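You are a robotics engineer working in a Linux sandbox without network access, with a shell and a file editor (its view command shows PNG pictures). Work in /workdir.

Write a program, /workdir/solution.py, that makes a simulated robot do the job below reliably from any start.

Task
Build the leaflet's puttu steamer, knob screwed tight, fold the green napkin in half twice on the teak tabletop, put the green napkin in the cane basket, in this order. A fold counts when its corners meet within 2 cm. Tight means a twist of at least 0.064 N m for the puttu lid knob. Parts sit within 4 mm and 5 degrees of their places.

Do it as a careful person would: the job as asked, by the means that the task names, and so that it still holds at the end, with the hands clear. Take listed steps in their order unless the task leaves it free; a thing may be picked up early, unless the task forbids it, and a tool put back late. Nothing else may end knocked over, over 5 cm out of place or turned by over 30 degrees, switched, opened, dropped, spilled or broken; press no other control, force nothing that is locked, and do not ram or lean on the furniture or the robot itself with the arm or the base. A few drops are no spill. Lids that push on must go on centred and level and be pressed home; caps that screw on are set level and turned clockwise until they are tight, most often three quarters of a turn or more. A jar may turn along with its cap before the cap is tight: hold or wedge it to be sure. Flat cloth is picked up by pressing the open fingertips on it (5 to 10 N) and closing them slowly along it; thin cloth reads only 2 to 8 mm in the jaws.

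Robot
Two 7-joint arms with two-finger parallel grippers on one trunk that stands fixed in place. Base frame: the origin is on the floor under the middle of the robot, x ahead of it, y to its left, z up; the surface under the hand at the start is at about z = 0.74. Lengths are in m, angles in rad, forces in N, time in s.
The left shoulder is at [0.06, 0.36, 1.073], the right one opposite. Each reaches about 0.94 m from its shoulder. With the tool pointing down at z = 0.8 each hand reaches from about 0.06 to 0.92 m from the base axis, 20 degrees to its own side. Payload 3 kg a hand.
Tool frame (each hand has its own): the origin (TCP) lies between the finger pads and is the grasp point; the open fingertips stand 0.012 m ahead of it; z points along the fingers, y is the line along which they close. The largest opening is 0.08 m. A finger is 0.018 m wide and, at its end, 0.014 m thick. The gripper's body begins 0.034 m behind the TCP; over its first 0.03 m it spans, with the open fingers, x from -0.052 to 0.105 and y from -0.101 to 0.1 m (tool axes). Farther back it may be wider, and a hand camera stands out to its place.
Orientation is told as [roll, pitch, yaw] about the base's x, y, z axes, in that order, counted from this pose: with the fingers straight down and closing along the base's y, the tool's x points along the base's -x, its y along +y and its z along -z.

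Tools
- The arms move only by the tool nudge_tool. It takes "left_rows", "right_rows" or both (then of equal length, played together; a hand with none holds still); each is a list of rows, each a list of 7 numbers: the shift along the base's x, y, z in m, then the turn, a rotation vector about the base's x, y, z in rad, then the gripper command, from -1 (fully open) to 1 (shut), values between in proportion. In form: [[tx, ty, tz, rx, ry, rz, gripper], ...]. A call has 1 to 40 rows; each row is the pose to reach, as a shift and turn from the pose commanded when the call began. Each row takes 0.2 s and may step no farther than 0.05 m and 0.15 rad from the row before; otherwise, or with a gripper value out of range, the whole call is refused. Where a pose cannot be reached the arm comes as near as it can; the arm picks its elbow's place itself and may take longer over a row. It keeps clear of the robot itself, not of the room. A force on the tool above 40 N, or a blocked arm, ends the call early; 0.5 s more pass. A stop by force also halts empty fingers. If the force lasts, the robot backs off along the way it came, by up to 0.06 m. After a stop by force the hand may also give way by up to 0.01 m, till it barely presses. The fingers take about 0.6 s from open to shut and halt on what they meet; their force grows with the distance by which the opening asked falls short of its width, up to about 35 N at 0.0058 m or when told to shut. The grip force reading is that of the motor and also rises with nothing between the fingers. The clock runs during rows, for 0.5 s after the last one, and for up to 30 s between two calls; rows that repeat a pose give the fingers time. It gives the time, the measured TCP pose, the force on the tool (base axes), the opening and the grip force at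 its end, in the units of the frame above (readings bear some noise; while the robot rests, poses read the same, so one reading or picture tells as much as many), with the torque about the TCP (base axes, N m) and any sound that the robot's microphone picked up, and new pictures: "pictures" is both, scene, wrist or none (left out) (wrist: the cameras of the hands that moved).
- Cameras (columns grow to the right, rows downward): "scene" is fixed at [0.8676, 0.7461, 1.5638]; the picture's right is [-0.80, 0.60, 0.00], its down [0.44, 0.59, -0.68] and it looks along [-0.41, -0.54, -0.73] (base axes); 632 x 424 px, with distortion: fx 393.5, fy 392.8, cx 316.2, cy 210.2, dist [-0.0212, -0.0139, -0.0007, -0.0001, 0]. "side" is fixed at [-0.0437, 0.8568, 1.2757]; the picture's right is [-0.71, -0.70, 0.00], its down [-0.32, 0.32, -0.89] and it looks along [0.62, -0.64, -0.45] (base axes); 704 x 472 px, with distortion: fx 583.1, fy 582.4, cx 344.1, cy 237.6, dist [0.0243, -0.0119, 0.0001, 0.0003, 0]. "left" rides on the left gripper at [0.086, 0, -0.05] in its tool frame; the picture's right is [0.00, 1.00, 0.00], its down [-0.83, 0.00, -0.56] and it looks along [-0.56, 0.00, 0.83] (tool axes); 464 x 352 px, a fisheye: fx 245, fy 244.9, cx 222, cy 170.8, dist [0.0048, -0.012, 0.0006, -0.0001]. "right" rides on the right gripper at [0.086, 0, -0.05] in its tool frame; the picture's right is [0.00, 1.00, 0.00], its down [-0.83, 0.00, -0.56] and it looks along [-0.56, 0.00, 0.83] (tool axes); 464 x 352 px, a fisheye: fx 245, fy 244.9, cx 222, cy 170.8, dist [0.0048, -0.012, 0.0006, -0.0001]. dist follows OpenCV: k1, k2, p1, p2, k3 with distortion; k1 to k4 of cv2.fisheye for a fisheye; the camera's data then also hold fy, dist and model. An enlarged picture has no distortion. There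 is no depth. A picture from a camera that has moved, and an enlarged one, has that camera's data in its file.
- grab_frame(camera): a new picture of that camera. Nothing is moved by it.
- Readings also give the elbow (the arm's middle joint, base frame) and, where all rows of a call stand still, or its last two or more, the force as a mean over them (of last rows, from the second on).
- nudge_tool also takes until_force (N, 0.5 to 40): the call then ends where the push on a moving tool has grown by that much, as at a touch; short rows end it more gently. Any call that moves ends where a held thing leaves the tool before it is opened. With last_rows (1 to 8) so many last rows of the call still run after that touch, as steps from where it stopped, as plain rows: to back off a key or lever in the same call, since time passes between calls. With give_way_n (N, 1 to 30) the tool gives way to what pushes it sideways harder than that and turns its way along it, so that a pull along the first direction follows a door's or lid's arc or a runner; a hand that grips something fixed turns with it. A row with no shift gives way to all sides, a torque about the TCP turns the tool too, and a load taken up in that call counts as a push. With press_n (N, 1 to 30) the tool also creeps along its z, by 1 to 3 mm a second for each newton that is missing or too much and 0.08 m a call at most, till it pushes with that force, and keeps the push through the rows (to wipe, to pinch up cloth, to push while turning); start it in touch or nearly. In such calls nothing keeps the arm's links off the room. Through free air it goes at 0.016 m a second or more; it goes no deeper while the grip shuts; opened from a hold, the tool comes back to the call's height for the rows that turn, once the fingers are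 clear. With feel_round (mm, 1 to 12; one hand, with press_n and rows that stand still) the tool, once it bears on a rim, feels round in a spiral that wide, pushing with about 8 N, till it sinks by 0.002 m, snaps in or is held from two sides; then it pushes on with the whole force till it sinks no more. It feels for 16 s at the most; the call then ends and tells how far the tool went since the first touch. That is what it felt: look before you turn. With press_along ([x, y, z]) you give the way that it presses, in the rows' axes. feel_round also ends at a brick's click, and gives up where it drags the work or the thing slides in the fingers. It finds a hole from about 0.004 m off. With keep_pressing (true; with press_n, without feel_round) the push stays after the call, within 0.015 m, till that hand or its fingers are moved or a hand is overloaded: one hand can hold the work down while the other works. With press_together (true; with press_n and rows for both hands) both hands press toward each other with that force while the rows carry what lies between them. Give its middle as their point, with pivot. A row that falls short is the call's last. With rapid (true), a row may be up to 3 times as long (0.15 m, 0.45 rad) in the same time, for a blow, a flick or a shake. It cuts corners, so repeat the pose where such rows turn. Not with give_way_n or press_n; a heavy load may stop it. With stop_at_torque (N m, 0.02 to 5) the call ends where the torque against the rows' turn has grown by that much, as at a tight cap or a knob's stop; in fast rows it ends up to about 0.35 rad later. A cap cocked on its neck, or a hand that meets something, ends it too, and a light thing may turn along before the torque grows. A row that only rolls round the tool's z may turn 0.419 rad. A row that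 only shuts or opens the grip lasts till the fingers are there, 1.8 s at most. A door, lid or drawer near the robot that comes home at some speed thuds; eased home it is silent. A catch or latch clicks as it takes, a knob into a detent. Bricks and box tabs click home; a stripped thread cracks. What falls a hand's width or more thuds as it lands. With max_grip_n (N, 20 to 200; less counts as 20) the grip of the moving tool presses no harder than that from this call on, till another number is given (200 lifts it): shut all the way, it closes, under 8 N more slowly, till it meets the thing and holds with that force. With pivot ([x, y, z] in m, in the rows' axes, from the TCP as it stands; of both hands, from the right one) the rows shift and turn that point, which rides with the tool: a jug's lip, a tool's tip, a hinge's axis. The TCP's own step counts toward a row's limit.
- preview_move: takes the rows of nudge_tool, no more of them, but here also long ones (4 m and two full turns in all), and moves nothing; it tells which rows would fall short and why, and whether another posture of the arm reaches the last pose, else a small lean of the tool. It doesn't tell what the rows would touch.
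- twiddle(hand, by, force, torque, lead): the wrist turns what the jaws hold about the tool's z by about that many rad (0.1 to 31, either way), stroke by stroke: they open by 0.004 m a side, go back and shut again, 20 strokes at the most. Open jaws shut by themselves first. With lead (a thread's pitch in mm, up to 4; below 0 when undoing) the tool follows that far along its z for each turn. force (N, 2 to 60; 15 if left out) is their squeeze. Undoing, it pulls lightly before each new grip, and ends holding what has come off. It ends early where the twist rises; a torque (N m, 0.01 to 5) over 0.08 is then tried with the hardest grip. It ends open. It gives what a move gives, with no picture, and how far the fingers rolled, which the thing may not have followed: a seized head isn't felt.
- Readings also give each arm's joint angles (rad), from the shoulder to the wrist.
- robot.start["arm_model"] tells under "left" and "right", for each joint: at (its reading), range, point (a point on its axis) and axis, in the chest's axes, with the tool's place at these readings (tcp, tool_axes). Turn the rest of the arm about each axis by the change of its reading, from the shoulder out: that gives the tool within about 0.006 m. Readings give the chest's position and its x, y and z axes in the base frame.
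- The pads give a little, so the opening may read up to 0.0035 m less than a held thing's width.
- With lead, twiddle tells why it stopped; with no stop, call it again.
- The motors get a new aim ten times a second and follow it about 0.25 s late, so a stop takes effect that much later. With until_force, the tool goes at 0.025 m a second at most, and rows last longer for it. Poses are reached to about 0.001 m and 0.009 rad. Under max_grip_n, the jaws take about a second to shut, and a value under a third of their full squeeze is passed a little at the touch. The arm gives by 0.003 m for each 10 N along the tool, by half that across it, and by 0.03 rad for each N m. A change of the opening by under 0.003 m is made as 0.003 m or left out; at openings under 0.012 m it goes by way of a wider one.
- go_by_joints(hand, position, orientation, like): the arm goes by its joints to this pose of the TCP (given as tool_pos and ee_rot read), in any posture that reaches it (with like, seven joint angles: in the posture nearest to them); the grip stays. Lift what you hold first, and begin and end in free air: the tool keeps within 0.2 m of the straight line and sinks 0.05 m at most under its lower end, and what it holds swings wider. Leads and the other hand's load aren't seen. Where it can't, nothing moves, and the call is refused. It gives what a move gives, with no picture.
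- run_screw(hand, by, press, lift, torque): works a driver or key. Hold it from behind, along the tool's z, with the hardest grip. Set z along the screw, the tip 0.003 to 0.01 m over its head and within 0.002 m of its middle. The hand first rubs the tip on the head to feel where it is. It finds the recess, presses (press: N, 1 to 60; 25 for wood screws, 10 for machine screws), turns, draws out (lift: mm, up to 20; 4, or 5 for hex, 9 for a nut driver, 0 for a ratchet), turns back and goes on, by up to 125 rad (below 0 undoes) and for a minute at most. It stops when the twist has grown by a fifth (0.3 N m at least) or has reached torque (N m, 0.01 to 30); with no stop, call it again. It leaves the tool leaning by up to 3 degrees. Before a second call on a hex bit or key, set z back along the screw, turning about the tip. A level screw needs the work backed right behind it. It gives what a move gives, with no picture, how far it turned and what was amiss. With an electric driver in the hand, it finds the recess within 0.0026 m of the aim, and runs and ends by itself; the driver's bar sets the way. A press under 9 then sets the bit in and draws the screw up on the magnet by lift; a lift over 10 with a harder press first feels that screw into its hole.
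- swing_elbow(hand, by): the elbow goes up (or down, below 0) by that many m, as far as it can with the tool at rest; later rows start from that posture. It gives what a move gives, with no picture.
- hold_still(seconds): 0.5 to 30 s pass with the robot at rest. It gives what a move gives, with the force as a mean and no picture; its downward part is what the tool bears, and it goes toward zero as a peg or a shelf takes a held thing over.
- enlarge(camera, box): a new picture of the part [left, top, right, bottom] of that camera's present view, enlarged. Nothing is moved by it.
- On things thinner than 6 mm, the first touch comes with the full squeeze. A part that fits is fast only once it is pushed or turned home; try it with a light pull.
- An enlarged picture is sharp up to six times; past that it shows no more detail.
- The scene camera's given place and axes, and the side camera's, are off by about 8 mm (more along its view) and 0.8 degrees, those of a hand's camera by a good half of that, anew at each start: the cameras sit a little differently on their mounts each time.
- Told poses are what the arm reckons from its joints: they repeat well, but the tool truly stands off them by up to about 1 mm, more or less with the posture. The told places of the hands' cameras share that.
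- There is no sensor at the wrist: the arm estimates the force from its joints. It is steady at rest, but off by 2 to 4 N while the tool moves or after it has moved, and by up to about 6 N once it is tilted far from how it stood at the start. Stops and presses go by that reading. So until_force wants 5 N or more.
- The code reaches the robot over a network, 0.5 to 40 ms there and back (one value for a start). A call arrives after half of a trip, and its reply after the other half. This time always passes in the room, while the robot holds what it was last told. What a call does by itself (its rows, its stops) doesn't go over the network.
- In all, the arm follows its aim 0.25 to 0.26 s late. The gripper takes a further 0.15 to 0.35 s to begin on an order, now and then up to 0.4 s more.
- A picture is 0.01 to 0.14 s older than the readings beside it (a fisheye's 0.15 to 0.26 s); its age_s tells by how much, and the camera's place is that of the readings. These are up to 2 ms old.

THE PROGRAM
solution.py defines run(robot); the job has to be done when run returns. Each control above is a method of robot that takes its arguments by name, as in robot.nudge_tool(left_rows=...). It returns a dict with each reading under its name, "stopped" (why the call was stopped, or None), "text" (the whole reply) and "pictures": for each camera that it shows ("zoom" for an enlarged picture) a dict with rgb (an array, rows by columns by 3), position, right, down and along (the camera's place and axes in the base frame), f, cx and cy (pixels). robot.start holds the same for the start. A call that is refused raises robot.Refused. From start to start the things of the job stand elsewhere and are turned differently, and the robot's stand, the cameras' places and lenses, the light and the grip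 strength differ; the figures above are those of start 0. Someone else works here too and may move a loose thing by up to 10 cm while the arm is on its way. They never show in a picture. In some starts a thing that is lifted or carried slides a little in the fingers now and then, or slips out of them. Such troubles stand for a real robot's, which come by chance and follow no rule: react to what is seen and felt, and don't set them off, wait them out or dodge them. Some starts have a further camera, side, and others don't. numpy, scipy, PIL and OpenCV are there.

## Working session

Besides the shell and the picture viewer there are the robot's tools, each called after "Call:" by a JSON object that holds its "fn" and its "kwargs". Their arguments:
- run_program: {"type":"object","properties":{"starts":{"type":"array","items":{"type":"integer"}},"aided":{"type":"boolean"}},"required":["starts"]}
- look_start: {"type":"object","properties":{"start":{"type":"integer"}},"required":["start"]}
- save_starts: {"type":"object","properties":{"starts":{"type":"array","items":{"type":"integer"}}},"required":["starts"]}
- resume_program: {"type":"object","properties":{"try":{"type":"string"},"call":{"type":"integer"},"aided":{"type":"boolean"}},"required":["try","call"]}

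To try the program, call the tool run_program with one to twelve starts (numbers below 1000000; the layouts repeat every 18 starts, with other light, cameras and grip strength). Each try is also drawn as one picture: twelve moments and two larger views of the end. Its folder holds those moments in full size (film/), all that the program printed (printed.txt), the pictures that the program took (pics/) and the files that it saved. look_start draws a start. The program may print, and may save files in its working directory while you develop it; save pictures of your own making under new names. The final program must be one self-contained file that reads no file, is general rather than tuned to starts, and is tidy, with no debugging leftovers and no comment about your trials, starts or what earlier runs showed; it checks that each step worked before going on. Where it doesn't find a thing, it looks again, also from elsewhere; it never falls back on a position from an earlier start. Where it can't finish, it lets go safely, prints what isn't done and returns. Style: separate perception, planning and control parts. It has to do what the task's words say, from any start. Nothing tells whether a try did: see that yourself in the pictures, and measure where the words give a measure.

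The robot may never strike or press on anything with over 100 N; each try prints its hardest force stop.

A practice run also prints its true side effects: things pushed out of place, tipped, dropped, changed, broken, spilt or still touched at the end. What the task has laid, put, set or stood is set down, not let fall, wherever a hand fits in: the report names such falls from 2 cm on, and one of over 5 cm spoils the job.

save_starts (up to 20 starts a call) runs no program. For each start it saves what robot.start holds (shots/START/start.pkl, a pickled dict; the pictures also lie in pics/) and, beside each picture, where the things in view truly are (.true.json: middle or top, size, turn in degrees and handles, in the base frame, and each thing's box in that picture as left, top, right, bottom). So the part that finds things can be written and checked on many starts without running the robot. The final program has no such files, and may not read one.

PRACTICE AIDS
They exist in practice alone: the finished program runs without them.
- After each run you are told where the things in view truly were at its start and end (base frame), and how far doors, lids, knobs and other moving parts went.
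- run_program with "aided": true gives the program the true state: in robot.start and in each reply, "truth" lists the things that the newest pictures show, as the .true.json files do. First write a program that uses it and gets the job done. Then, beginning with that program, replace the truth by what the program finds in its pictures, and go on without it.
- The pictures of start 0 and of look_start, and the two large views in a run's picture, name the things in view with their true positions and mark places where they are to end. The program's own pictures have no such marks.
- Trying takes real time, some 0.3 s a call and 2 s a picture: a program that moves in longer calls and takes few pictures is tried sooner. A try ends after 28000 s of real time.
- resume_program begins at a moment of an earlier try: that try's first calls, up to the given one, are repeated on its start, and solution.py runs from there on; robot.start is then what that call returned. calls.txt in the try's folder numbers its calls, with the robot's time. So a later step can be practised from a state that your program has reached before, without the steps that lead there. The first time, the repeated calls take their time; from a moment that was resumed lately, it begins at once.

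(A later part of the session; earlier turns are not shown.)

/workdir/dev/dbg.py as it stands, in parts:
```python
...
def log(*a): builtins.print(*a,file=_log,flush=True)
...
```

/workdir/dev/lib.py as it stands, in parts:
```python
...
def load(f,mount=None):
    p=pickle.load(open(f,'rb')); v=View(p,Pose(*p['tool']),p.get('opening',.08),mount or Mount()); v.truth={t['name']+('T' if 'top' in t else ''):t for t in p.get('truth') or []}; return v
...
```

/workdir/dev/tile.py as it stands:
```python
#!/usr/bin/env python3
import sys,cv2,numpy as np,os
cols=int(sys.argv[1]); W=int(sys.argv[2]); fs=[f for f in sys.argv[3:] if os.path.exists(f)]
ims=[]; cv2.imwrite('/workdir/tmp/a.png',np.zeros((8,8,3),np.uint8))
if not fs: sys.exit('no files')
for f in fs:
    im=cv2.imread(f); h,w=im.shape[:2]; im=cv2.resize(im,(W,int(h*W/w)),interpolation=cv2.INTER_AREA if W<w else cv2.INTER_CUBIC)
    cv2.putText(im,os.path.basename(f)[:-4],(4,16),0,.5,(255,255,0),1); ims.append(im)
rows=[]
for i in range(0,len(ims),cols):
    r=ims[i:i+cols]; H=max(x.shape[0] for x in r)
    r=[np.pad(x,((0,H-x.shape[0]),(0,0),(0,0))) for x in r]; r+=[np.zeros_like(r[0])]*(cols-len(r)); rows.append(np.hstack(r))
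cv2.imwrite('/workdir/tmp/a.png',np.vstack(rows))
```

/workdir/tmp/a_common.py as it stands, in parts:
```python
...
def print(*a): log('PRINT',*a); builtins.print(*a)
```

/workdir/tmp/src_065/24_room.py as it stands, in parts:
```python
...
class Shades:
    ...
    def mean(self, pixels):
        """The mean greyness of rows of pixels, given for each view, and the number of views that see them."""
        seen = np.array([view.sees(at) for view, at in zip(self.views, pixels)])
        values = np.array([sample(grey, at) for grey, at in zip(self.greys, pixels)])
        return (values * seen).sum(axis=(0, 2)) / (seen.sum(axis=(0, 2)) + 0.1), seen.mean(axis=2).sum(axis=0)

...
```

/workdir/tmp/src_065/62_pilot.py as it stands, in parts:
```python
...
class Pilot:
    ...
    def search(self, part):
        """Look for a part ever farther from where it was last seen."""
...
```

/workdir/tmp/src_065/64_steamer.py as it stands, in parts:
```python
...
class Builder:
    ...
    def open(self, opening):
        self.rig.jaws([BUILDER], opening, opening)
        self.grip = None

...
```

```bash
cd /workdir; for r in 056 057 058 059 060 061 062 063; do for d in runs/${r}_*; do n=$(wc -l < $d/log.txt); if [ $(ls -d runs/${r}_* | wc -l) = 1 ]; then echo == $d; cut -c1-150 $d/log.txt | head -14; fi; done; done; cat src/30_napkin.py | sed -n 1,140p
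```

```text
== runs/057_start1
--- 0.18 0 0
over q [ 0.48  0.12  0.01  2.81 -0.09  0.18 -0.99] el [0.167 0.304 1.376] p [0.3892 0.1806 0.8137] F [0.1 2.4 0.8] t 3.1
near q [ 0.55  0.35 -0.06  2.76 -0.14 -0.01 -0.95] el [0.221 0.268 1.342] p [0.3895 0.1794 0.7572] F [0.3 1.4 0.8] t 4.2
pressed q [ 0.54  0.36 -0.06  2.75 -0.14 -0.01 -0.95] el [0.225 0.268 1.339] p [0.3897 0.1801 0.7538] F [0.2 2.1 6.4] t 5.7
  #6 t=7.9 nudge_tool stopped in row 9 (left hand): the force on the tool passed its limit at 40 N (the readings are from after the stop); the command
closed q [ 0.51  0.38 -0.06  2.7  -0.15  0.02 -0.96] el [0.232 0.269 1.335] p [0.4113 0.18   0.7531] F [-1.2  4.2  8.1] t 7.9
up q [ 0.47  0.2  -0.01  2.75 -0.14  0.15 -0.98] el [0.188 0.296 1.367] p [0.411  0.1797 0.8027] F [-0.1  1.9  1.2] t 8.8
--- 0.18 0 -0.02
over q [ 0.46  0.12  0.02  2.81 -0.12  0.17 -0.97] el [0.168 0.305 1.376] p [0.3895 0.18   0.8137] F [-2.3  1.8  1.7] t 11.8
near q [ 0.52  0.35 -0.05  2.75 -0.19  0.01 -0.91] el [0.224 0.272 1.342] p [0.3898 0.1798 0.7568] F [0.  2.3 0.5] t 12.9
swung q [-0.27  0.45  0.53  2.63 -1.25  0.25 -0.12] el [0.265 0.374 1.327] p [0.39   0.1802 0.7572] F [-1.5  1.9  0.2] t 15.0
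pressed q [-0.26  0.46  0.52  2.62 -1.26  0.24 -0.12] el [0.269 0.374 1.324] p [0.3904 0.1803 0.7535] F [-0.9  2.6  8.2] t 15.7
  #13 t=17.9 nudge_tool stopped in row 9 (left hand): the force on the tool passed its limit at 40 N (the readings are from after the stop); the comma
closed q [-0.28  0.48  0.52  2.58 -1.22  0.26 -0.17] el [0.274 0.378 1.319] p [0.409  0.1807 0.753 ] F [-0.9  1.9  2.4] t 17.9
== runs/058_start1
far dir 0 F0 5.5 F [5.7 2.8 6.5] w 0.0 dz -0.4 
far dir 0.3 F0 7.8 F [4.3 1.9 5.5] w 0.0 dz -0.8 
  #18 t=20.6 nudge_tool stopped in row 9 (left hand): the force on the tool passed its limit at 40 N (the readings are from after the stop); the comma
4N 0 F0 6.7 F [-1.5  2.3  3. ] w 0.0 dz -0.6 stopped in row 9 (
4N 0.3 F0 3.6 F [-2.7  1.6  0.2] w 0.0 dz -0.3 
  #30 t=35.0 nudge_tool stopped in row 16 (left hand): the force on the tool passed its limit at 40 N (the readings are from after the stop); the comm
slow2 0 F0 6.8 F [-0.9  3.5  3.8] w 0.0 dz -0.8 stopped in row 16 
  #37 t=43.9 nudge_tool stopped in row 15 (left hand): the force on the tool passed its limit at 40 N (the readings are from after the stop); the comm
slow2 0.3 F0 9.1 F [1.5 2.2 3.5] w 0.0078 dz -0.4 stopped in row 15 
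  #43 t=53.7 nudge_tool stopped in row 23 (left hand): the force on the tool passed its limit at 40 N (the readings are from after the stop); the comm
slow3 0 F0 6.9 F [0.4 1.1 3.2] w 0.0 dz -0.7 stopped in row 23 
  #50 t=60.9 nudge_tool stopped in row 9 (left hand): the force on the tool passed its limit at 40 N (the readings are from after the stop); the comma
slow3 0.3 F0 6.9 F [-1.3  1.8  3. ] w 0.0352 dz -0.1 stopped in row 9 (
nolast 0 F0 5.9 F [-2.1  2.1  6.6] w 0.0 dz -0.6 
== runs/059_start145
LOOK n01 0.47 f0 0 [363, 171]  #5 t186 real 6
start x [3, -10, -4, 11] y [176, -174, -179, 176] z [4, 2, -1, 1] d [8, 9, 350, 350, 355, 355] #6
LOOK n02 0.47 f1 1 [363, 171] d [8, 9, 350, 350, 355, 355] z [5, 3, 0, 2] #11 t188 real 12
 PLAN turn span 0.129 -180>-179 [354, 197] run 0.02 rake 0.00 (0.15, 0.0) lr
  pinch [0.052, 0.0517] z [3.5, 4.0] #15
Traceback (most recent call last):
  File "solution.py", line 2808, in run
    try: f(P)
         ~^^^
  File "solution.py", line 2948, in run
    st(F,'start'); F.advance(); st(F,'fold2'); N=F.look()
                   ~~~~~~~~~^^
  File "solution.py", line 2760, in advance
    (self.improve, self.fold_again, self.stow)[len(self.folds)](napkin)
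== runs/060_start145
LOOK n01 0.47 f0 0 [363, 171]  #5 t186 real 6
start x [3, -10, -4, 11] y [176, -174, -179, 176] z [4, 2, -1, 1] d [8, 9, 350, 350, 355, 355] #6
LOOK n02 0.47 f1 1 [363, 171] d [8, 9, 350, 350, 355, 355] z [5, 3, 0, 2] #11 t188 real 12
 PLAN turn span 0.129 -180>-179 [354, 196] run 0.02 rake 0.00 (0.15, 0.0) lr
  #19 t=199.1 nudge_tool stopped in row 3 (left hand): the force on the tool passed its limit at 40 N (the readings are from after the stop); the comm
  #23 t=202.2 nudge_tool stopped in row 3 (left hand): the force on the tool passed its limit at 40 N (the readings are from after the stop); the comm
  pinch [0.0037, 0.002] z [0.2, 0.2] #26
  covered 0.00
  covered 0.00
  #33 t=215.6 nudge_tool right hand out of reach, approached as far as the arm can: row 1 (row 1: the arm is stretched; short by 0.009 m and 0.0 rad)
  brush 0.028 open 0.040
fold2 x [-8, 2, 13, -8] y [-7, -3, 10, 0] z [5, 19, 19, 3] d [7, 16, 18, 19, 28, 30] #36
LOOK n03 0.24 f2 1 [193, 177] d [7, 16, 18, 19, 28, 30] z [4, 18, 18, 2] #41 t225 real 164
  pressed z14.4 x [-9, -2, 19, -8] y [-10, 8, 5, -2] z [1, 2, 14, 0] d [8, 12, 19, 24, 31, 35] #49
== runs/061_start145
LOOK n01 0.47 f0 0 [363, 171]  #5 t186 real 6
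start x [3, -10, -4, 11] y [176, -174, -179, 176] z [6, 4, 1, 3] d [8, 9, 350, 350, 355, 355] #6
LOOK n02 0.47 f1 1 [363, 171] d [8, 9, 350, 350, 355, 355] z [5, 3, 0, 2] #11 t188 real 12
 PLAN turn span 0.129 -180>-179 [354, 196] run 0.02 rake 0.00 (0.15, 0.0) lr
  #18 t=198.7 nudge_tool stopped in row 4 (left hand): the force on the tool passed its limit at 40 N (the readings are from after the stop); the comm
  #22 t=201.7 nudge_tool stopped in row 3 (left hand): the force on the tool passed its limit at 40 N (the readings are from after the stop); the comm
  pinch [0.0043, 0.0037] z [-0.1, -0.1] #23
  covered 0.00
  covered 0.00
  #30 t=212.3 nudge_tool right hand out of reach, approached as far as the arm can: row 1 (row 1: the arm is stretched; short by 0.009 m and 0.0 rad)
  brush 0.028 open 0.040
fold2 x [-4, 3, 9, -7] y [-11, 2, 7, 2] z [5, 18, 21, 2] d [8, 14, 19, 19, 25, 27] #33
LOOK n03 0.24 f2 1 [187, 175] d [8, 14, 19, 19, 25, 27] z [4, 17, 20, 1] #38 t221 real 140
   iron left 0.60
== runs/062_start145
LOOK n01 0.47 f0 0 [363, 171]  #5 t186 real 5
LOOK n02 0.47 f1 1 [363, 171] d [8, 9, 350, 350, 355, 355] z [5, 3, 0, 2] #10 t188 real 9
 PLAN turn span 0.129 -180>-179 [354, 196] run 0.02 rake 0.00 (0.15, 0.0) lr
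  #18 t=199.0 nudge_tool stopped in row 3 (left hand): the force on the tool passed its limit at 40 N (the readings are from after the stop); the comm
  #21 t=201.5 nudge_tool stopped in row 3 (left hand): the force on the tool passed its limit at 40 N (the readings are from after the stop); the comm
  pinch [0.0035, 0.004] z [-0.1, -0.2] #24
  covered 0.00
  covered 0.00
  #31 t=214.8 nudge_tool right hand out of reach, approached as far as the arm can: row 1 (row 1: the arm is stretched; short by 0.009 m and 0.0 rad)
  brush 0.028 open 0.040
now x [-2, -12, 11, 2] y [-8, 2, 3, 2] z [5, 15, 28, 1] d [11, 17, 20, 26, 28, 29] #34
LOOK n03 0.24 f2 1 [188, 187] d [11, 17, 20, 26, 28, 29] z [4, 14, 27, 0] #39 t224 real 122
 IRON ('l', 95)
now x [5, -15, 1, 8] y [-7, 4, 0, 3] z [5, 12, 13, 1] d [11, 11, 14, 17, 24, 26] #45
== runs/063_start145
LOOK n01 0.47 f0 0 [363, 171]  #5 t186 real 6
LOOK n02 0.47 f1 1 [363, 171] d [8, 9, 350, 350, 355, 355] z [5, 3, 0, 2] #10 t188 real 12
 PLAN turn span 0.129 -180>-179 [353, 196] run 0.02 rake 0.00 (0.15, 0.0) lr
  #18 t=199.0 nudge_tool stopped in row 4 (left hand): the force on the tool passed its limit at 40 N (the readings are from after the stop); the comm
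  #22 t=202.2 nudge_tool stopped in row 3 (left hand): the force on the tool passed its limit at 40 N (the readings are from after the stop); the comm
  pinch [0.004, 0.0035] z [-0.3, 0.2] #23
  covered 0.00
  covered 0.00
  #30 t=212.8 nudge_tool right hand out of reach, approached as far as the arm can: row 1 (row 1: the arm is stretched; short by 0.009 m and 0.0 rad)
  brush 0.028 open 0.040
now x [-8, 4, 12, -8] y [-7, -2, 8, 0] z [6, 18, 19, 3] d [8, 12, 18, 20, 27, 27] #33
LOOK n03 0.23 f2 1 [185, 170] d [8, 12, 18, 20, 27, 27] z [5, 17, 18, 2] #38 t222 real 126
 IRON ('l', 95)
now x [-1, 0, 2, -1] y [-5, 0, 4, 2] z [6, 12, 14, 3] d [5, 8, 8, 9, 12, 12] #44
# ---------------------------------------------------------------------------
# Perception: the napkin
# ---------------------------------------------------------------------------

NAPKIN_SIDE = 0.36
HALF = NAPKIN_SIDE / 2
PLAID_STRIPE, PLAID_PERIOD = 0.011, 0.05
OUTLINE_STEP = 0.002
SQUARE = np.array([(1, -1), (1, 1), (-1, 1), (-1, -1)])
HEMS = HALF * np.linspace(np.roll(SQUARE, 1, axis=0), SQUARE, 6, axis=1)


@dataclass(frozen=True, eq=False)
class Tip:
    """A point of the outline that sticks out, the two edges that leave it, and how much it looks like a corner."""
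    index: int
    p: np.ndarray
    edges: np.ndarray
    likeness: float

    @property
    def may_be_corner(self):
        return self.likeness > 0.5 or self.edges[0] @ self.edges[1] > 0

    @property
    def inward(self):
        return unit(self.edges.sum(axis=0))


def is_green(warmth, yellowness):
    return (yellowness > 0.35) & (warmth < 0.3)


def napkin_patch(plan):
    green = plan.morph(plan.seen & is_green(plan.warmth, plan.yellowness), cv2.MORPH_OPEN, 0.003)
    body = largest_patch(plan.morph(green, cv2.MORPH_CLOSE, 0.021))
    if body.sum() * plan.step ** 2 < 0.004:
        raise StepFailed("the napkin is not in sight")
    return body


def rough_napkin(view):
    """Points round the napkin, wherever on the table the view shows it; none where it does not."""
    plan = whole_table(view)
    try:
        return plan.outline(napkin_patch(plan))[::10]
    except StepFailed:
        return np.empty((0, 3))


def green_share(view, points):
    colours = sample(view.colours, view.project(points))
    return np.mean(is_green(colours[:, WARMTH], colours[:, YELLOWNESS]))


def evenly_spaced(loop, spacing):
    loop = ndimage.gaussian_filter1d(loop, 1.0, axis=0, mode="wrap")
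    loop = np.r_[loop, loop[:1]]
    along = np.r_[0, np.cumsum(norm(np.diff(loop, axis=0)))]
    return np.stack([np.interp(np.arange(0, along[-1], spacing), along, values) for values in loop.T], axis=1)


class Napkin:
    """The napkin as it lies; its outline runs anticlockwise."""

    def __init__(self, plan, front):
        self.plan = plan
        body = napkin_patch(plan)
        cloth = plan.seen & (plan.warmth < LEAST_WARMTH) & plan.morph(body, cv2.MORPH_DILATE, 0.025) & (body | (plan.grid[..., 0] > front + 0.004))
        self.mask = largest_patch(plan.morph(cloth, cv2.MORPH_OPEN, 0.003) | body)
        self.share = self.mask.sum() * plan.step ** 2 / NAPKIN_SIDE ** 2
        self.whole = not (plan.morph(self.mask, cv2.MORPH_DILATE, 0.007) & ~np.pad(plan.seen[1:-1, 1:-1], 1)).any()
        self.stripes = np.clip(1.25 - 1.5 * plan.yellowness / np.percentile(plan.yellowness[body], 65), 0, 1) * self.mask
        self.outline = evenly_spaced(plan.outline(self.mask), OUTLINE_STEP)
        self.middle = plan.grid[self.mask].mean(axis=0)
        self.tangents = unit(np.roll(self.outline, -6, axis=0) - np.roll(self.outline, 6, axis=0))

    def run(self, index, steps):
        return np.take(self.outline, index + np.asarray(steps), axis=0, mode="wrap")

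    def tips(self):
        ahead, behind = np.roll(self.outline, -12, axis=0) - self.outline, np.roll(self.outline, 12, axis=0) - self.outline
        sharpness = np.where(np.cross(ahead, behind)[:, 2] > 0, (unit(ahead) * unit(behind)).sum(axis=1), -1)
        peaks = (sharpness > -0.85) & (sharpness == ndimage.maximum_filter1d(sharpness, 17, mode="wrap"))
        return [self.tip_at(i) for i in np.flatnonzero(peaks)]

    def tip_at(self, index):
        runs = [self.run(index, way * np.arange(3, 24)) for way in (1, -1)]
        edges = np.array([unit(run[-8:].mean(axis=0) - run[:8].mean(axis=0)) for run in runs])
        first, second = (run.mean(axis=0) for run in runs)
        meeting = first + edges[0] * np.linalg.lstsq(edges.T, second - first, rcond=None)[0][0]
        point = meeting if norm(meeting - self.outline[index]) < 0.006 else self.outline[index]
        return Tip(index, point, edges, self.corner_likeness(point, edges))

    def corner_likeness(self, point, edges):
        """How well the plaid at a tip matches that of a corner which lies flat (1 at best)."""
        u, v = np.meshgrid(*[np.arange(0.003, 0.056, 0.002)] * 2)
        patch = point + u[..., None] * edges[0] + v[..., None] * edges[1]
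        stripes, inside = self.plan.at(self.stripes, patch), self.plan.at(self.mask, patch)
        best = 0.0
        for first, second in itertools.product(np.arange(0.021, 0.039, 0.002), repeat=2):
            pattern = np.maximum(np.abs(u - first) < PLAID_STRIPE / 2, np.abs(v - second) < PLAID_STRIPE / 2)
            best = max(best, np.corrcoef(pattern.ravel(), stripes.ravel() + 1e-9 * u.ravel())[0, 1])
        return best * inside.mean() * np.clip(2 - 2 * abs(edges[0] @ edges[1]) / 0.8, 0, 1)

    def hem(self):
        """For each point of the outline, whether a stripe keeps beside it as it does along a hem."""
        depths = np.arange(0.006, 0.056, 0.002)
        across = self.plan.at(self.stripes, self.outline[:, None] + depths[:, None] * np.cross(UP, self.tangents)[:, None])
        across = ndimage.median_filter(across, size=(17, 1), mode="wrap")
        likeness = np.array([across[:, np.abs(depths - margin) < 0.0035].mean(axis=1) - 2 * across[:, np.abs(depths - margin) > 0.009].mean(axis=1)
                             for margin in (0.022, 0.025, 0.032, 0.035)])
        steady = ndimage.grey_opening(likeness, size=(1, 23), mode="wrap").max(axis=0) > 0.3
        return ndimage.grey_closing(steady, size=13, mode="wrap")

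    def is_folded(self, times):
        """Whether the outline is the rectangle that so many folds leave and, if there are any, no flap lies on top."""
        sides = bounding_rectangle(self.outline)[1]
        expected = vec(NAPKIN_SIDE if times < 2 else HALF, NAPKIN_SIDE if times < 1 else HALF)
        fits = self.share * NAPKIN_SIDE ** 2 > (0.88, 0.88, 0.8)[times] * sides.prod() and (sides > 0.87 * expected).all() and (sides < expected + 0.022).all()
        return bool(fits and (times == 0 or Plaid(self).broken_share < 0.03))

    def corners_round(self, facing):
        """The corners of a folded napkin, anticlockwise; the first two end the side that faces the x of that frame."""
        middle = bounding_rectangle(self.outline)[0]
        middle = frame(middle.p, heading(facing.R[:, 0]) + wrap(4 * (heading(middle.R[:, 0]) - heading(facing.R[:, 0]))) / 4)
        corners = []
        for signs in SQUARE:
            local = (middle.inverse() @ self.outline)[:, :2] * signs
            depths = local.max(axis=0) - local
            beside = [(depths[:, 1 - axis] > 0.008) & (depths[:, 1 - axis] < 0.045) & (depths[:, axis] < 0.06) for axis in (0, 1)]
            corners.append([*(signs * [np.percentile(local[near, axis], 75) if near.any() else local[:, axis].max() for axis, near in enumerate(beside)]), 0])
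        return middle @ np.array(corners)


class Plaid:
    """The stripes on the napkin's upper face. Cloth coordinates run along them from a crossing near the middle."""
```

```bash
cd /workdir; cat > tmp/f4.py <<'E'
import sys,glob,pickle,re,numpy as np
def T(d,n): return pickle.load(open('%s/%s.vw'%(d,n),'rb'))['truth']['green napkin']
u=lambda a:np.array([np.cos(np.radians(a)),np.sin(np.radians(a)),0])
f=lambda v:'(%3.0f,%3.0f,%2.0f)'%tuple(1000*v)
for d in sorted(sum([glob.glob('/workdir/runs/%s_start*'%r) for r in sys.argv[1:]],[])):
    L=[l for l in open(d+'/log.txt') if l.startswith(('LOOK',' PLAN',' IRON','  pinch'))]; seq=[]
    for l in L:
        if l.startswith('LOOK'): seq.append([l.split()[1],l,''])
        elif seq: seq[-1][2]+=l
    for i,(n,look,act) in enumerate(seq[:-1]):
        if 'PLAN stow' not in act: continue
        a,b=map(float,re.search(r'(-?\d+)>(-?\d+)',act).groups()); out=[]; order=None
        for nn,ang in((n,a),(seq[i+1][0],b)):
            t=T(d,nn); c=np.array(t['own_corners']); fw=-u(ang); side=np.cross([0,0,1],fw)
            if order is None: order=np.argsort(c[:,2]); sg=np.sign(side@(c.mean(0)-t['centre']))
            A=np.array([fw,side*sg,[0,0,1]]); ref=c.mean(0)*[1,1,0]+[0,0,.741]
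            out.append(' '.join('%d'%k+f(A@(c[k]-ref)) for k in order))
        print(d[-12:].replace('_start',':'),n,re.search(r'pinch (\[.*?\])',act)[1],'\n   ',out[0],'\n   ',out[1])
E
python tmp/f4.py 065 064; python dev/tile.py 4 460 runs/065_start217/n09_s.png runs/065_start225/n09_s.png runs/065_start221/n13_s.png runs/065_start216/n09_s.png runs/064_start213/n09_s.png runs/064_start199/n10_s.png runs/064_start207/n08_s.png runs/064_start214/n10_s.png
```

```text
064:138 n07 [0.003] 
    0( -3, -2, 0) 3(  1, -6, 0) 2(  2,  9, 7) 1(  1, -2,15) 
    0( -0,-11, 5) 3( -5, 27, 5) 2( -6, 40,12) 1( 11,-57,19)
064:138 n14 [0.0084] 
    2(  5,  1, 0) 1( 10, -3, 2) 0( -7, 10,13) 3( -8, -7,21) 
    2( 26,-19, 6) 1( 17, -2, 5) 0(-27, 31,11) 3(-15,-10,24)
064:198 n12 [0.0025] 
    3(-19,  4,-71) 0(-23,  2,-69) 2( 25,  2,-20) 1( 16, -9,-16) 
    3( -8, 23, 5) 0( -1,-46, 5) 2(  2, 43, 9) 1(  8,-20,16)
064:198 n24 [0.0029] 
    2(  7,  4,-2) 3( -5,-14,-1) 1(  8,  6,12) 0(-10,  4,22) 
    2( -0,  8, 6) 3( 32,-27,10) 1( -8, 12,17) 0(-24,  8,30)
064:199 n09 [0.0092] 
    1( -6, -5, 0) 2(  2, -1, 0) 0(  2,  2,11) 3(  2,  5,11) 
    1(  6,-14, 5) 2( -4, 11, 5) 0( -3,  1,17) 3(  0,  3,16)
064:204 n09 [0.0042] 
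    0(-17,-10,-22) 3( -4,  4, 2) 2(  7,  6, 4) 1( 14, -1, 7) 
    0(  7,-24, 5) 3( -9, 10,11) 2( -2, 11,13) 1(  4,  3,14)
064:206 n09 [0.0047] 
    1(-20,-16,-1) 2(  8, -4, 0) 3(  5, 16, 2) 0(  7,  4, 9) 
    1( 13,-37, 5) 2(  1, -1, 5) 3( -1, 18,10) 0(-14, 19,12)
064:207 n07 [0.0077] 
    0(-11,  2, 0) 1(  2,  0, 5) 2(  4,  2, 8) 3(  4, -5,14) 
    0(  5,-41, 5) 1(  7, -9, 5) 2( -7, 31,10) 3( -6, 19,20)
064:208 n08 [0.0053] 
    0( -2,-12, 0) 2(  3, 12, 0) 1(  4, -9, 1) 3( -6, 10,12) 
    0( 11,-59, 5) 2(-10, 35, 5) 1(  9,-17, 5) 3(-11, 40,16)
064:211 n10 [0.0023] 
    1( -7, -4,-1) 0(  4,  1, 0) 2( 11, -0,10) 3( -7,  3,17) 
    1(  1,-31, 5) 0(  9,-23, 8) 2( -9, 44,19) 3( -1, 10,21)
064:213 n08 [0.0073] 
    0( -5, -0, 0) 3(  4, -0, 4) 2(  0,  3, 8) 1(  1, -3,11) 
    0( 10,-31, 5) 3(  4, 13, 6) 2(-10, 18,13) 1( -5,  0,12)
064:214 n09 [0.0078] 
    1( -2, 13, 0) 2(  8, -9, 0) 3(-14, -1, 0) 0(  7, -3, 9) 
    1( -1, 37, 5) 2(  1, 11, 5) 3( -3,-68, 5) 0(  3, 21,11)
065:216 n08 [0.0089, 0.0104] 
    0(-11, -0, 0) 1( -8, -5, 0) 3( 21, -3, 0) 2( -2,  9, 4) 
    0(  7,-83, 5) 1( -8, 54, 5) 3( 19,-54,54) 2(-18, 83, 5)
065:217 n08 [0.0086, 0.0084] 
    0(  0,-13, 0) 3( -0,  0, 0) 2(  9,  6, 5) 1( -9,  7,13) 
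    0(  7, -5, 5) 3(  5,  5, 6) 2(  5, -2,15) 1(-17,  2,21)
065:219 n11 [0.0113, 0.0035] 
    0( -2,-10, 0) 3( -9,  4, 0) 2( 17,  1, 4) 1( -6,  5,14) 
    0(-10, -6, 0) 3(-14, 10, 5) 2(  8, -1, 0) 1( 16, -2, 1)
065:220 n15 [0.0109, 0.0054] 
    0(  4, -2, 0) 3( -0,  8, 0) 2(  2, -5, 2) 1( -6, -0, 7) 
    0(-29, 11, 0) 3(  3, 12,-1) 2(  0, -3, 0) 1( 25,-20, 0)
065:221 n13 [0.0063, 0.004] 
    0( 13,-11, 0) 3(  3, -1, 2) 1(-17,  7, 9) 2(  1,  4,14) 
    0(-13, -3, 5) 3( 17,  3,10) 1(-17, 13,15) 2( 13,-13,33)
065:223 n16 [0.0071, 0.0034] 
    0(  9, 13, 0) 1(-36,-39, 0) 2( 10, 19, 6) 3( 17,  7,15) 
    0(  0,  3, 5) 1( 12, -9, 5) 2(-10, 19,16) 3( -2,-14,25)
065:225 n09 [0.0125, 0.0029] 
    1( -3,  0, 0) 2( -6,  9, 0) 0(  0, -3,10) 3( 10, -6,11) 
    1( -0,  2, 5) 2( -5, 22, 5) 0( -2, -8,14) 3(  7,-16,17)
```

View /workdir/tmp/a.png

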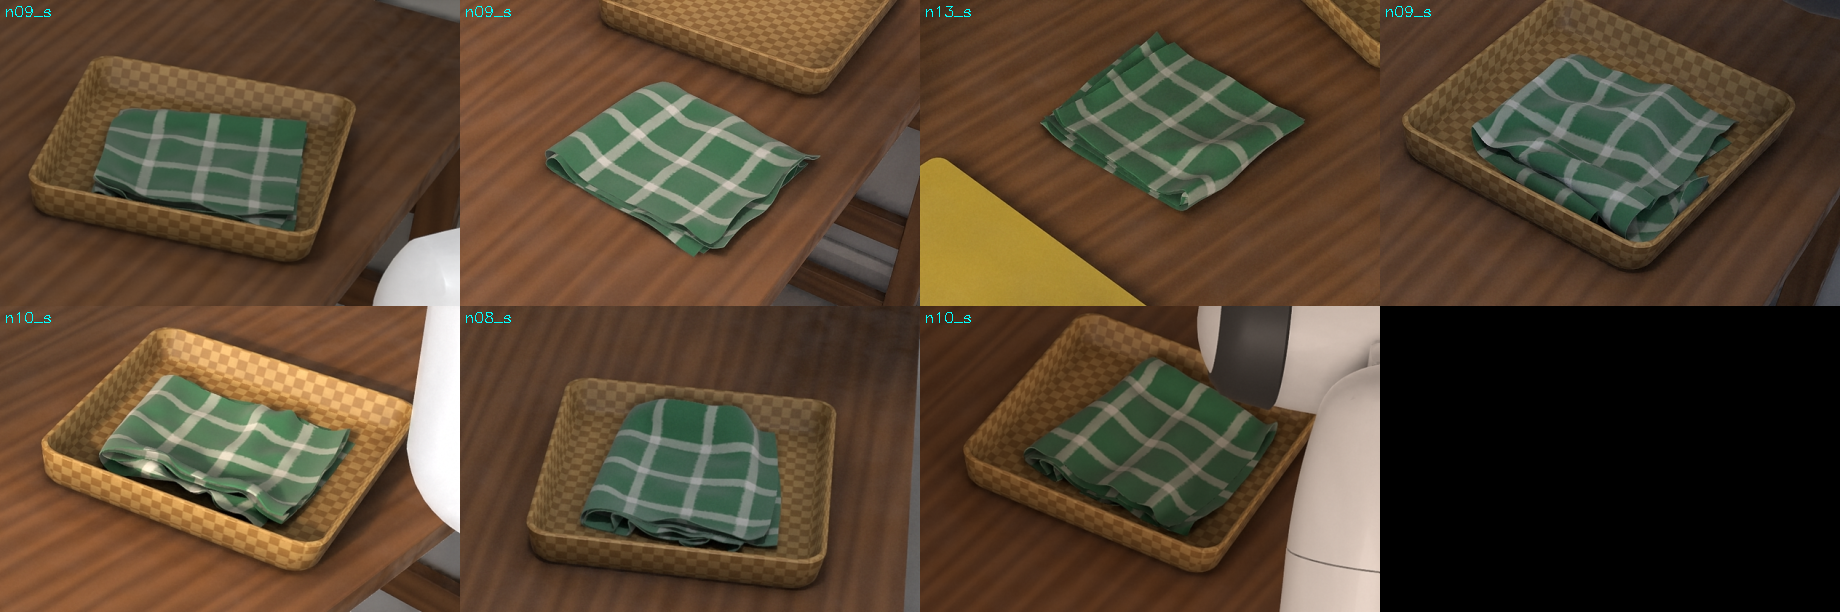

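```bash
cd /workdir; python tmp/f3.py 064 056 2>&1 | cut -c1-170; for d in runs/064_* runs/065_*; do echo -n "$d: "; awk '/^LOOK/{n++; if(n==1)t0=$NF} /^LOOK.* f1 1 /{if(!f){f=1; printf "fold1 after %d looks %d s", n, $NF-t0}} END{print ""}' $d/log.txt; done | sed 's/runs.//;s/_start/:/' | awk '{split($1,a,":"); print "L" a[2]%18, $0}' | sort -V
```

```text
056:180  165 (0.15,0.0) [29, 29] low moved (  7, 10 F1 pair diff (  0,  5 ( -1,  2 | (  2, -4, 0) ( -2,  4, 0) ( -2, -8,16) (-29,-20,27)
056:183    7 (0.0,0.15) [.112, 26] low moved ( 10,  8 F1 pair diff (  4,  6 ( -3,  6 | ( -3, -2, 0) (  3,  2, 0) (-17, -4,11) (-126,-127, 8)
056:184  -11 (0.0,0.15) [42, 24] low moved (  6,  6 F1 pair diff (-13, 10 ( -9, 21 | ( -2, -3, 0) (  2,  3, 0) ( -3, 10, 8) ( -0, -8,18)
056:186  -20 (0.0,0.15) [34, 58] low moved (-22,  3 F1 pair diff ( -7, -3 ( 11, 25 | (  0, -1, 0) ( -0,  1,14) (-22, -1, 7) (-149,-143,29)
056:189    2 (0.0,0.15) [19, 4] low moved ( 15,  8 F1 pair diff (-10,  7 ( 15,  1 | (  2, -4, 0) ( -2,  4, 0) (-13, -1,18) ( -8, -9, 6)
056:194 -179 (0.15,0.0) [41, .109] low moved (-63, 11 F1 pair diff ( -0,  3 (  0, -2 | (  0, -2, 0) ( -1,  2, 0) ( -8,-16, 3) (-19,-12,16)
064:138   -6 (0.15,0.0) [54, 48] low moved (  3,  0 F1 pair diff ( -4,  3 (  0,  0 | (  2, -2, 0) ( -2,  2, 0) ( 12,  2,10) ( -3, -7,15)
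064:138   -8 (0.15,0.0) [.11, 38] low moved (-46, 18 F1 pair diff (-10,  5 ( -5,  7 | (  2, -3, 0) ( -2,  3, 2) ( 11,-15,14) ( -7,-27,22)
064:198   -7 (0.15,0.0) [49, 53] low moved ( 86,-18, F1 pair diff (  1, -4 (  2, -3 | (  2,  2,-8) ( -2, -2,-14) (-62, 30, 4) (-69, 33,12)
064:198   -6 (0.15,0.0) [29, 44] low moved ( 41, 12 F1 pair diff ( 17, 12 ( 12, 25 | ( -9, -7,-1) (  9,  7, 2) ( -4, -2,18) ( -3,-26,23)
064:199   -8 (0.0,0.15) [48, 49] low moved (  1,  1 F1 pair diff (  9,  1 (  3,  6 | ( -2, -4, 0) (  2,  4, 0) (  6,  3,13) (  1, -0,13)
064:203 -178 (0.15,0.0) [29, .101] low moved (-15,  0 F1 pair diff ( -6, -1 (-10, -5, | (  2,  1, 0) ( -2, -1, 0) (-138,-110,12) ( 12,  0, 3)
064:203 -172 (0.15,0.0) [72, 55] low moved ( -3, -2 F1 pair diff (  1,  5 ( -3,  6 | (  1, -2, 0) ( -1,  2, 3) (-10,  5,19) (-37,  2,16)
064:204   -7 (0.15,0.0) [45, 45] low moved ( 75,  2 F1 pair diff (-16, -0 ( -1,  2 | (  4, -5, 0) ( -4,  5,21) (-14, 18,20) (-41,  4,20)
064:206   -8 (0.0,0.3) [.108, 25] low moved (  0,  6 F1 pair diff (-18,-23 (  3, -6 | (  7, 14, 0) ( -7,-14,-1) ( 11,  7, 8) ( 26,  9, 1)
064:207    9 (0.0,0.3) [5, 5] low moved (  3,  3 F1 pair diff ( -5,  9 ( -2,  3 | (  2, -6, 0) ( -2,  6, 7) (  1,  8, 9) ( -8,  8,16)
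064:208   -8 (0.0,0.15) [23, 21] low moved ( 13,  4 F1 pair diff (  1,  5 (-15, 18 | ( -1, -3, 0) (  1,  3, 1) ( 20,  5, 0) (  7,-16,13)
064:211  -15 (0.0,0.15) [23, 43] low moved (  9,  8 F1 pair diff (  1, 16 ( -6,  8 | ( -3, -5, 0) (  3,  5, 0) ( -0,-10,16) ( -5,  3,11)
064:213   -7 (0.0,0.15) [49, 34] low moved ( 11,  8 F1 pair diff ( -3,  5 ( -3,  6 | (  1, -4, 0) ( -1,  4, 6) (  1,  1,12) ( -9, -6,14)
064:214  -12 (0.15,0.0) [43, 54] low moved ( -0,  9 F1 pair diff ( -8, 24 ( 11, -6 | (  6,-10, 0) ( -6, 10, 0) ( 16, -2, 2) ( -1,  3,12)
L0 064:198: fold1 after 10 looks 1359 s
L0 065:216: fold1 after 6 looks 664 s
L1 064:199: fold1 after 7 looks 1154 s
L1 065:217: fold1 after 6 looks 691 s
L2 065:218: 
L3 064:201: 
L3 065:219: fold1 after 9 looks 1134 s
L4 065:220: fold1 after 13 looks 1436 s
L5 064:203: fold1 after 10 looks 1561 s
L5 065:221: fold1 after 10 looks 1595 s
L6 064:204: fold1 after 7 looks 1169 s
L6 065:222: fold1 after 16 looks 1908 s
L7 065:223: fold1 after 14 looks 1633 s
L8 064:206: fold1 after 7 looks 921 s
L8 065:224: 
L9 064:207: fold1 after 5 looks 757 s
L9 065:225: fold1 after 7 looks 947 s
L10 064:208: fold1 after 6 looks 839 s
L10 065:226: 
L11 065:227: 
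L12 064:138: fold1 after 5 looks 749 s
L13 064:211: fold1 after 8 looks 1514 s
L15 064:213: fold1 after 6 looks 804 s
L16 064:214: fold1 after 6 looks 877 s
```

```bash
cd /workdir; for s in 216 219 220; do echo == $s; grep -A8 "PLAN stow" runs/065_start$s/log.txt | cut -c1-330 | head -9; done; grep -E "^#(28[0-4]) " runs/065_start219/trace.txt | sed 's/gf [^F]*F/F/g;s/T \[[^]]*\]//g' | cut -c1-330;  grep -E "^#(34[6-9]|350) " runs/065_start220/trace.txt | sed 's/gf [^F]*F/F/g;s/T \[[^]]*\]//g' | cut -c1-330; grep -E "^#(209|21[0-3]) " runs/065_start216/trace.txt | sed 's/gf [^F]*F/F/g;s/T \[[^]]*\]//g' | cut -c1-330; sed -n 140,207p src/30_napkin.py
```

```text
== 216
 PLAN stow span 0.144 -18>-7 [244, -314] run 0.17 (0.15, 0.0) lr
  pinch [0.0089, 0.0104] z [0.0, 1.2] #208
LOOK n09 0.29 f2 0 [221, 220] d [31, 58, 122, 138, 151, 168] z [5, 5, 5, 54] #218 t398 real 1243
LOOK n10 0.29 f2 0 [221, 219] d [31, 58, 122, 138, 151, 168] z [5, 5, 5, 54] #222 t400 real 1248
PRINT Fold 2 is not neat and has to be made again.
PRINT Fold 1 is not neat and has to be made again.
 PLAN thruS span 0.138 156>158 [167, 36] run 0.41  lr
  pinch [0.0037, 0.0019] z [0.8, 0.6] #231
  #233 t=431.2 nudge_tool stopped in row 4 (left hand): the force on the tool changed by as much as was asked; the commanded pose now lies on the row's line, as far along as the tool got
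== 219
 PLAN stow span 0.131 13>7 [289, -278] run 0.17 (0.15, 0.15) lr
  pinch [0.0113, 0.0035] z [0.7, 0.8] #279
  #281 t=554.5 nudge_tool left hand out of reach, approached as far as the arm can: row 15 (row 15: the arm would meet the other arm; short by 0.008 m and 0.017 rad)
PRINT the hands could not follow their way
LOOK n12 0.14 f2 0 [172, 116] d [8, 18, 18, 25, 26, 32] z [0, 1, 0, 5] #297 t581 real 1848
PRINT Fold 2 is not neat and has to be made again.
PRINT Fold 1 is not neat and has to be made again.
 PLAN thruS span 0.124 177>172 [201, 49] run 0.41  lr
  pinch [0.0067, 0.007] z [4.0, 3.2] #310
== 220
 PLAN stow span 0.144 -7>8 [224, -265] run 0.17 (0.15, 0.0) lr
  pinch [0.0109, 0.0054] z [0.3, 0.9] #345
  #347 t=692.4 nudge_tool left hand out of reach, approached as far as the arm can: row 14 (row 14: the arm would meet the other arm; short by 0.01 m and 0.0 rad)
PRINT the hands could not follow their way
LOOK n16 0.18 f2 0 [192, 134] d [15, 30, 32, 33, 39, 63] z [0, 0, 0, -1] #363 t724 real 2139
PRINT Fold 2 is not neat and has to be made again.
PRINT Fold 1 is not neat and has to be made again.
 PLAN thruS span 0.140 177>90 [265, 208] run 0.41  lr
  pinch [0.0065, 0.0048] z [1.1, 3.6] #372
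#280 t=550.5 nudge_tool play follow<carry_out<carry_out<stow<advance {'left_rows': 35, 'right_rows': 35} l p [0.377, -0.2351, 0.9481] r [-0.045, -0.154, -1.44] w 0.0035 F [-0.1, -1.0, -0.5]  r p [0.3925, -0.3685, 0.9469] r [0.169, -0.162, 1.663] w 0.0032 F [-0.7, 2.1, 0.4]  
#281 t=554.5 nudge_tool play follow<lower<carry_out<carry_out<stow {'left_rows': 18, 'right_rows': 18} l p [0.5563, -0.2147, 0.7928] r [-0.006, -0.192, -1.458] w 0.0035 F [-0.5, -0.1, -0.5]  r p [0.5769, -0.3436, 0.7864] r [0.04, -0.152, 1.686] w 0.0032 F [0.3, 1.9, -0.3]  
#282 t=563.0 nudge_tool play follow<lower<carry_out<carry_out<stow {'left_rows': 40, 'right_rows': 40} l p [0.4843, 0.1656, 0.7801] r [-0.047, -0.145, -1.332] w 0.0035 F [-1.9, -1.0, 0.8]  r p [0.5145, 0.0379, 0.7813] r [0.044, -0.147, 1.791] w 0.0032 F [-2.3, -0.8, 1.2]  
#283 t=564.2 nudge_tool play follow<lower<carry_out<carry_out<stow {'left_rows': 1, 'right_rows': 1} l p [0.4998, 0.1686, 0.7713] r [-0.035, -0.153, -1.333] w 0.0032 F [-2.3, -0.6, 2.4]  r p [0.5288, 0.0421, 0.7697] r [0.035, -0.152, 1.792] w 0.0032 F [-0.4, 1.8, 0.9]  
#284 t=565.9 nudge_tool play jaws<let_go<withdraw<carry_out<carry_out {'left_rows': 3, 'right_rows': 3} l p [0.4991, 0.1692, 0.7698] r [-0.036, -0.154, -1.332] w 0.0241 F [-0.7, -0.3, 0.2]  r p [0.5289, 0.0419, 0.7699] r [0.035, -0.152, 1.802] w 0.0241 F [-1.5, 0.6, 1.0]  
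#346 t=688.7 nudge_tool play follow<carry_out<carry_out<stow<advance {'left_rows': 38, 'right_rows': 38} l p [0.2619, -0.2215, 0.9489] r [-0.042, -0.15, -1.419] w 0.0109 F [-0.3, 0.3, 1.4]  r p [0.282, -0.3639, 0.9467] r [0.654, -0.1, 1.684] w 0.0048 F [1.3, -0.9, 0.6]  
#347 t=692.4 nudge_tool play follow<lower<carry_out<carry_out<stow {'left_rows': 18, 'right_rows': 18} l p [0.4283, -0.1978, 0.8034] r [-0.042, -0.15, -1.419] w 0.0109 F [-1.8, -0.9, -0.2]  r p [0.4573, -0.3395, 0.7954] r [0.042, 0.007, 1.712] w 0.0048 F [-0.4, -0.4, 1.0]  
#348 t=700.9 nudge_tool play follow<lower<carry_out<carry_out<stow {'left_rows': 40, 'right_rows': 40} l p [0.4445, 0.1978, 0.8236] r [-0.037, -0.15, -1.684] w 0.0109 F [-0.5, 0.2, 1.5]  r p [0.4262, 0.0544, 0.8226] r [0.042, 0.002, 1.452] w 0.0044 F [-0.5, 0.9, 1.3]  
#349 t=702.2 nudge_tool play follow<lower<carry_out<carry_out<stow {'left_rows': 4, 'right_rows': 4} l p [0.4898, 0.191, 0.7693] r [-0.042, -0.15, -1.686] w 0.0109 F [-2.5, 0.3, 0.9]  r p [0.472, 0.0482, 0.7682] r [0.037, -0.002, 1.452] w 0.0044 F [-1.1, 0.5, 1.5]  
#350 t=708.6 nudge_tool play jaws<let_go<withdraw<carry_out<carry_out {'left_rows': 3, 'right_rows': 3} l p [0.4897, 0.1912, 0.7692] r [-0.04, -0.148, -1.685] w 0.0241 F [-2.2, 0.1, 0.7]  r p [0.4725, 0.0469, 0.7683] r [0.037, -0.002, 1.452] w 0.0235 F [-1.0, 1.3, 0.7]  
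#209 t=381.6 nudge_tool play follow<carry_out<carry_out<stow<advance {'left_rows': 35, 'right_rows': 35} l p [0.3487, -0.2188, 0.9484] r [-0.046, -0.155, -1.688] w 0.0022 F [0.7, -0.8, -1.6]  r p [0.3305, -0.3622, 0.9468] r [0.438, 0.046, 1.459] w 0.0026 F [-1.4, 1.3, 0.0]  
#210 t=386.4 nudge_tool play follow<lower<carry_out<carry_out<stow {'left_rows': 18, 'right_rows': 18} l p [0.5445, -0.2441, 0.7677] r [-0.038, -0.155, -1.688] w 0.0022 F [1.0, 0.8, 4.6]  r p [0.5265, -0.386, 0.7634] r [0.046, -0.003, 1.449] w 0.0026 F [0.0, 0.1, 3.3]  
#211 t=387.9 nudge_tool play work_jaws<smooth_out<carry_out<carry_out<stow {'left_rows': 5, 'right_rows': 5} l p [0.561, -0.2445, 0.7638] r [-0.038, -0.141, -1.684] w 0.0344 F [0.6, -1.6, -2.0]  r p [0.5434, -0.3878, 0.7624] r [0.047, -0.005, 1.449] w 0.0337 F [-1.1, 1.0, 0.4]  
#212 t=389.0 nudge_tool play follow<let_go<withdraw<carry_out<carry_out {'left_rows': 3, 'right_rows': 3} l p [0.5613, -0.2444, 0.809] r [-0.037, -0.14, -1.684] w 0.0344 F [-0.6, -0.4, -4.2]  r p [0.5427, -0.3879, 0.8085] r [0.044, -0.005, 1.447] w 0.0337 F [-0.4, 0.2, -0.7]  
#213 t=390.6 nudge_tool play follow<withdraw<carry_out<carry_out<stow {'left_rows': 3, 'right_rows': 3} l p [0.5659, -0.2052, 0.8889] r [-0.037, -0.145, -1.684] w 0.0799 F [0.0, -0.7, -1.8]  r p [0.5379, -0.4277, 0.8878] r [0.04, -0.005, 1.448] w 0.0799 F [0.1, 0.5, -1.4]  

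    def __init__(self, napkin):
        plan, wave = napkin.plan, 2 * np.pi / PLAID_PERIOD
        points, weights = plan.grid[napkin.mask][::11], napkin.stripes[napkin.mask][::11]
        angles = np.radians(np.arange(180))
        strength = np.abs((weights - weights.mean()) @ np.exp(1j * wave * points[:, :2] @ [np.cos(angles), np.sin(angles)]))
        self.napkin, self.frame = napkin, frame(napkin.middle, angles[np.argmax(strength[:90] + strength[90:])])
        self.steps = np.arange(-0.23, 0.23, 0.002)
        local = np.dstack([*np.meshgrid(self.steps, self.steps, indexing="ij"), np.zeros((len(self.steps),) * 2)])
        stripes = plan.at((napkin.stripes - 0.3).clip(0) * plan.morph(napkin.mask, cv2.MORPH_ERODE, 0.013), self.frame @ local)
        self.warp = np.zeros_like(local)
        for axis, along in enumerate(((1, 9), (9, 1))):
            phases = ndimage.gaussian_filter(ndimage.grey_opening(stripes, along) * np.exp(-1j * wave * local[..., axis]), 8, truncate=8)
            self.warp[..., axis] = (np.angle(phases.sum()) + np.angle(phases / phases.sum())) / wave

    def warp_at(self, local):
        cells = np.clip(np.round((local[..., :2] - self.steps[0]) / 0.002).astype(int), 0, len(self.steps) - 1)
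        return self.warp[cells[..., 0], cells[..., 1]]

    def coordinates(self, points):
        local = self.frame.inverse() @ points
        return (local + self.warp_at(local))[..., :2]

    def broken_share(self):
        """The share of the face where the pattern is broken, as by a flap that lies on top."""
        napkin, plan = self.napkin, self.napkin.plan
        local = self.frame.inverse() @ plan.grid
        warp = np.dstack([cv2.GaussianBlur(self.warp_at(local)[..., axis] * napkin.mask, (0, 0), 25) for axis in (0, 1)])
        coordinates = local[..., :2] + warp / (cv2.GaussianBlur(napkin.mask * 1.0, (0, 0), 25)[..., None] + 1e-9)
        off_stripe = np.abs((coordinates + PLAID_PERIOD / 2) % PLAID_PERIOD - PLAID_PERIOD / 2).min(axis=2)
        wrong = np.where(napkin.stripes > 0.5, off_stripe > 0.009, (off_stripe < 0.002) & (napkin.stripes < 0.3))
        return plan.morph(wrong & plan.morph(napkin.mask, cv2.MORPH_ERODE, 0.011), cv2.MORPH_OPEN, 0.003).sum() / napkin.mask.sum()


class Sheet(Plaid):
    """A napkin that lies about flat, measured by its plaid.

    `shortfall` tells, for points all round the hem, how much cloth is missing there because it is turned over or under.
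    """

    def __init__(self, napkin):
        super().__init__(napkin)
        outline, middles = self.coordinates(napkin.outline), []
        for axis in (0, 1):
            reaches = vec(*(np.percentile(way * outline[way * outline[:, axis] > np.abs(outline[:, 1 - axis]), axis], 80) for way in (1, -1)))
            middles.append(min((-0.005, 0.005), key=lambda shift: np.sqrt(np.abs(reaches - (HALF + shift, HALF - shift))).sum()))
        self.centre = np.array(middles)
        self.seen = cKDTree(outline - self.centre)

    def place(self, coordinates):
        """Where the cloth with these coordinates, counted from the napkin's middle, lies or would lie if it were flat."""
        local = np.insert(self.centre + coordinates, 2, 0.0, axis=-1)
        return self.frame @ (local - self.warp_at(local - self.warp_at(local)))

    def shortfall(self, coordinates):
        return self.seen.query(coordinates)[0]

    def lack(self, coordinates):
        """The way from the nearest point of the outline to these coordinates."""
        return coordinates - self.seen.data[self.seen.query(coordinates)[1]]

    def gaps(self):
        """The shortfalls along each of the four hems."""
        return self.shortfall(HEMS)
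```

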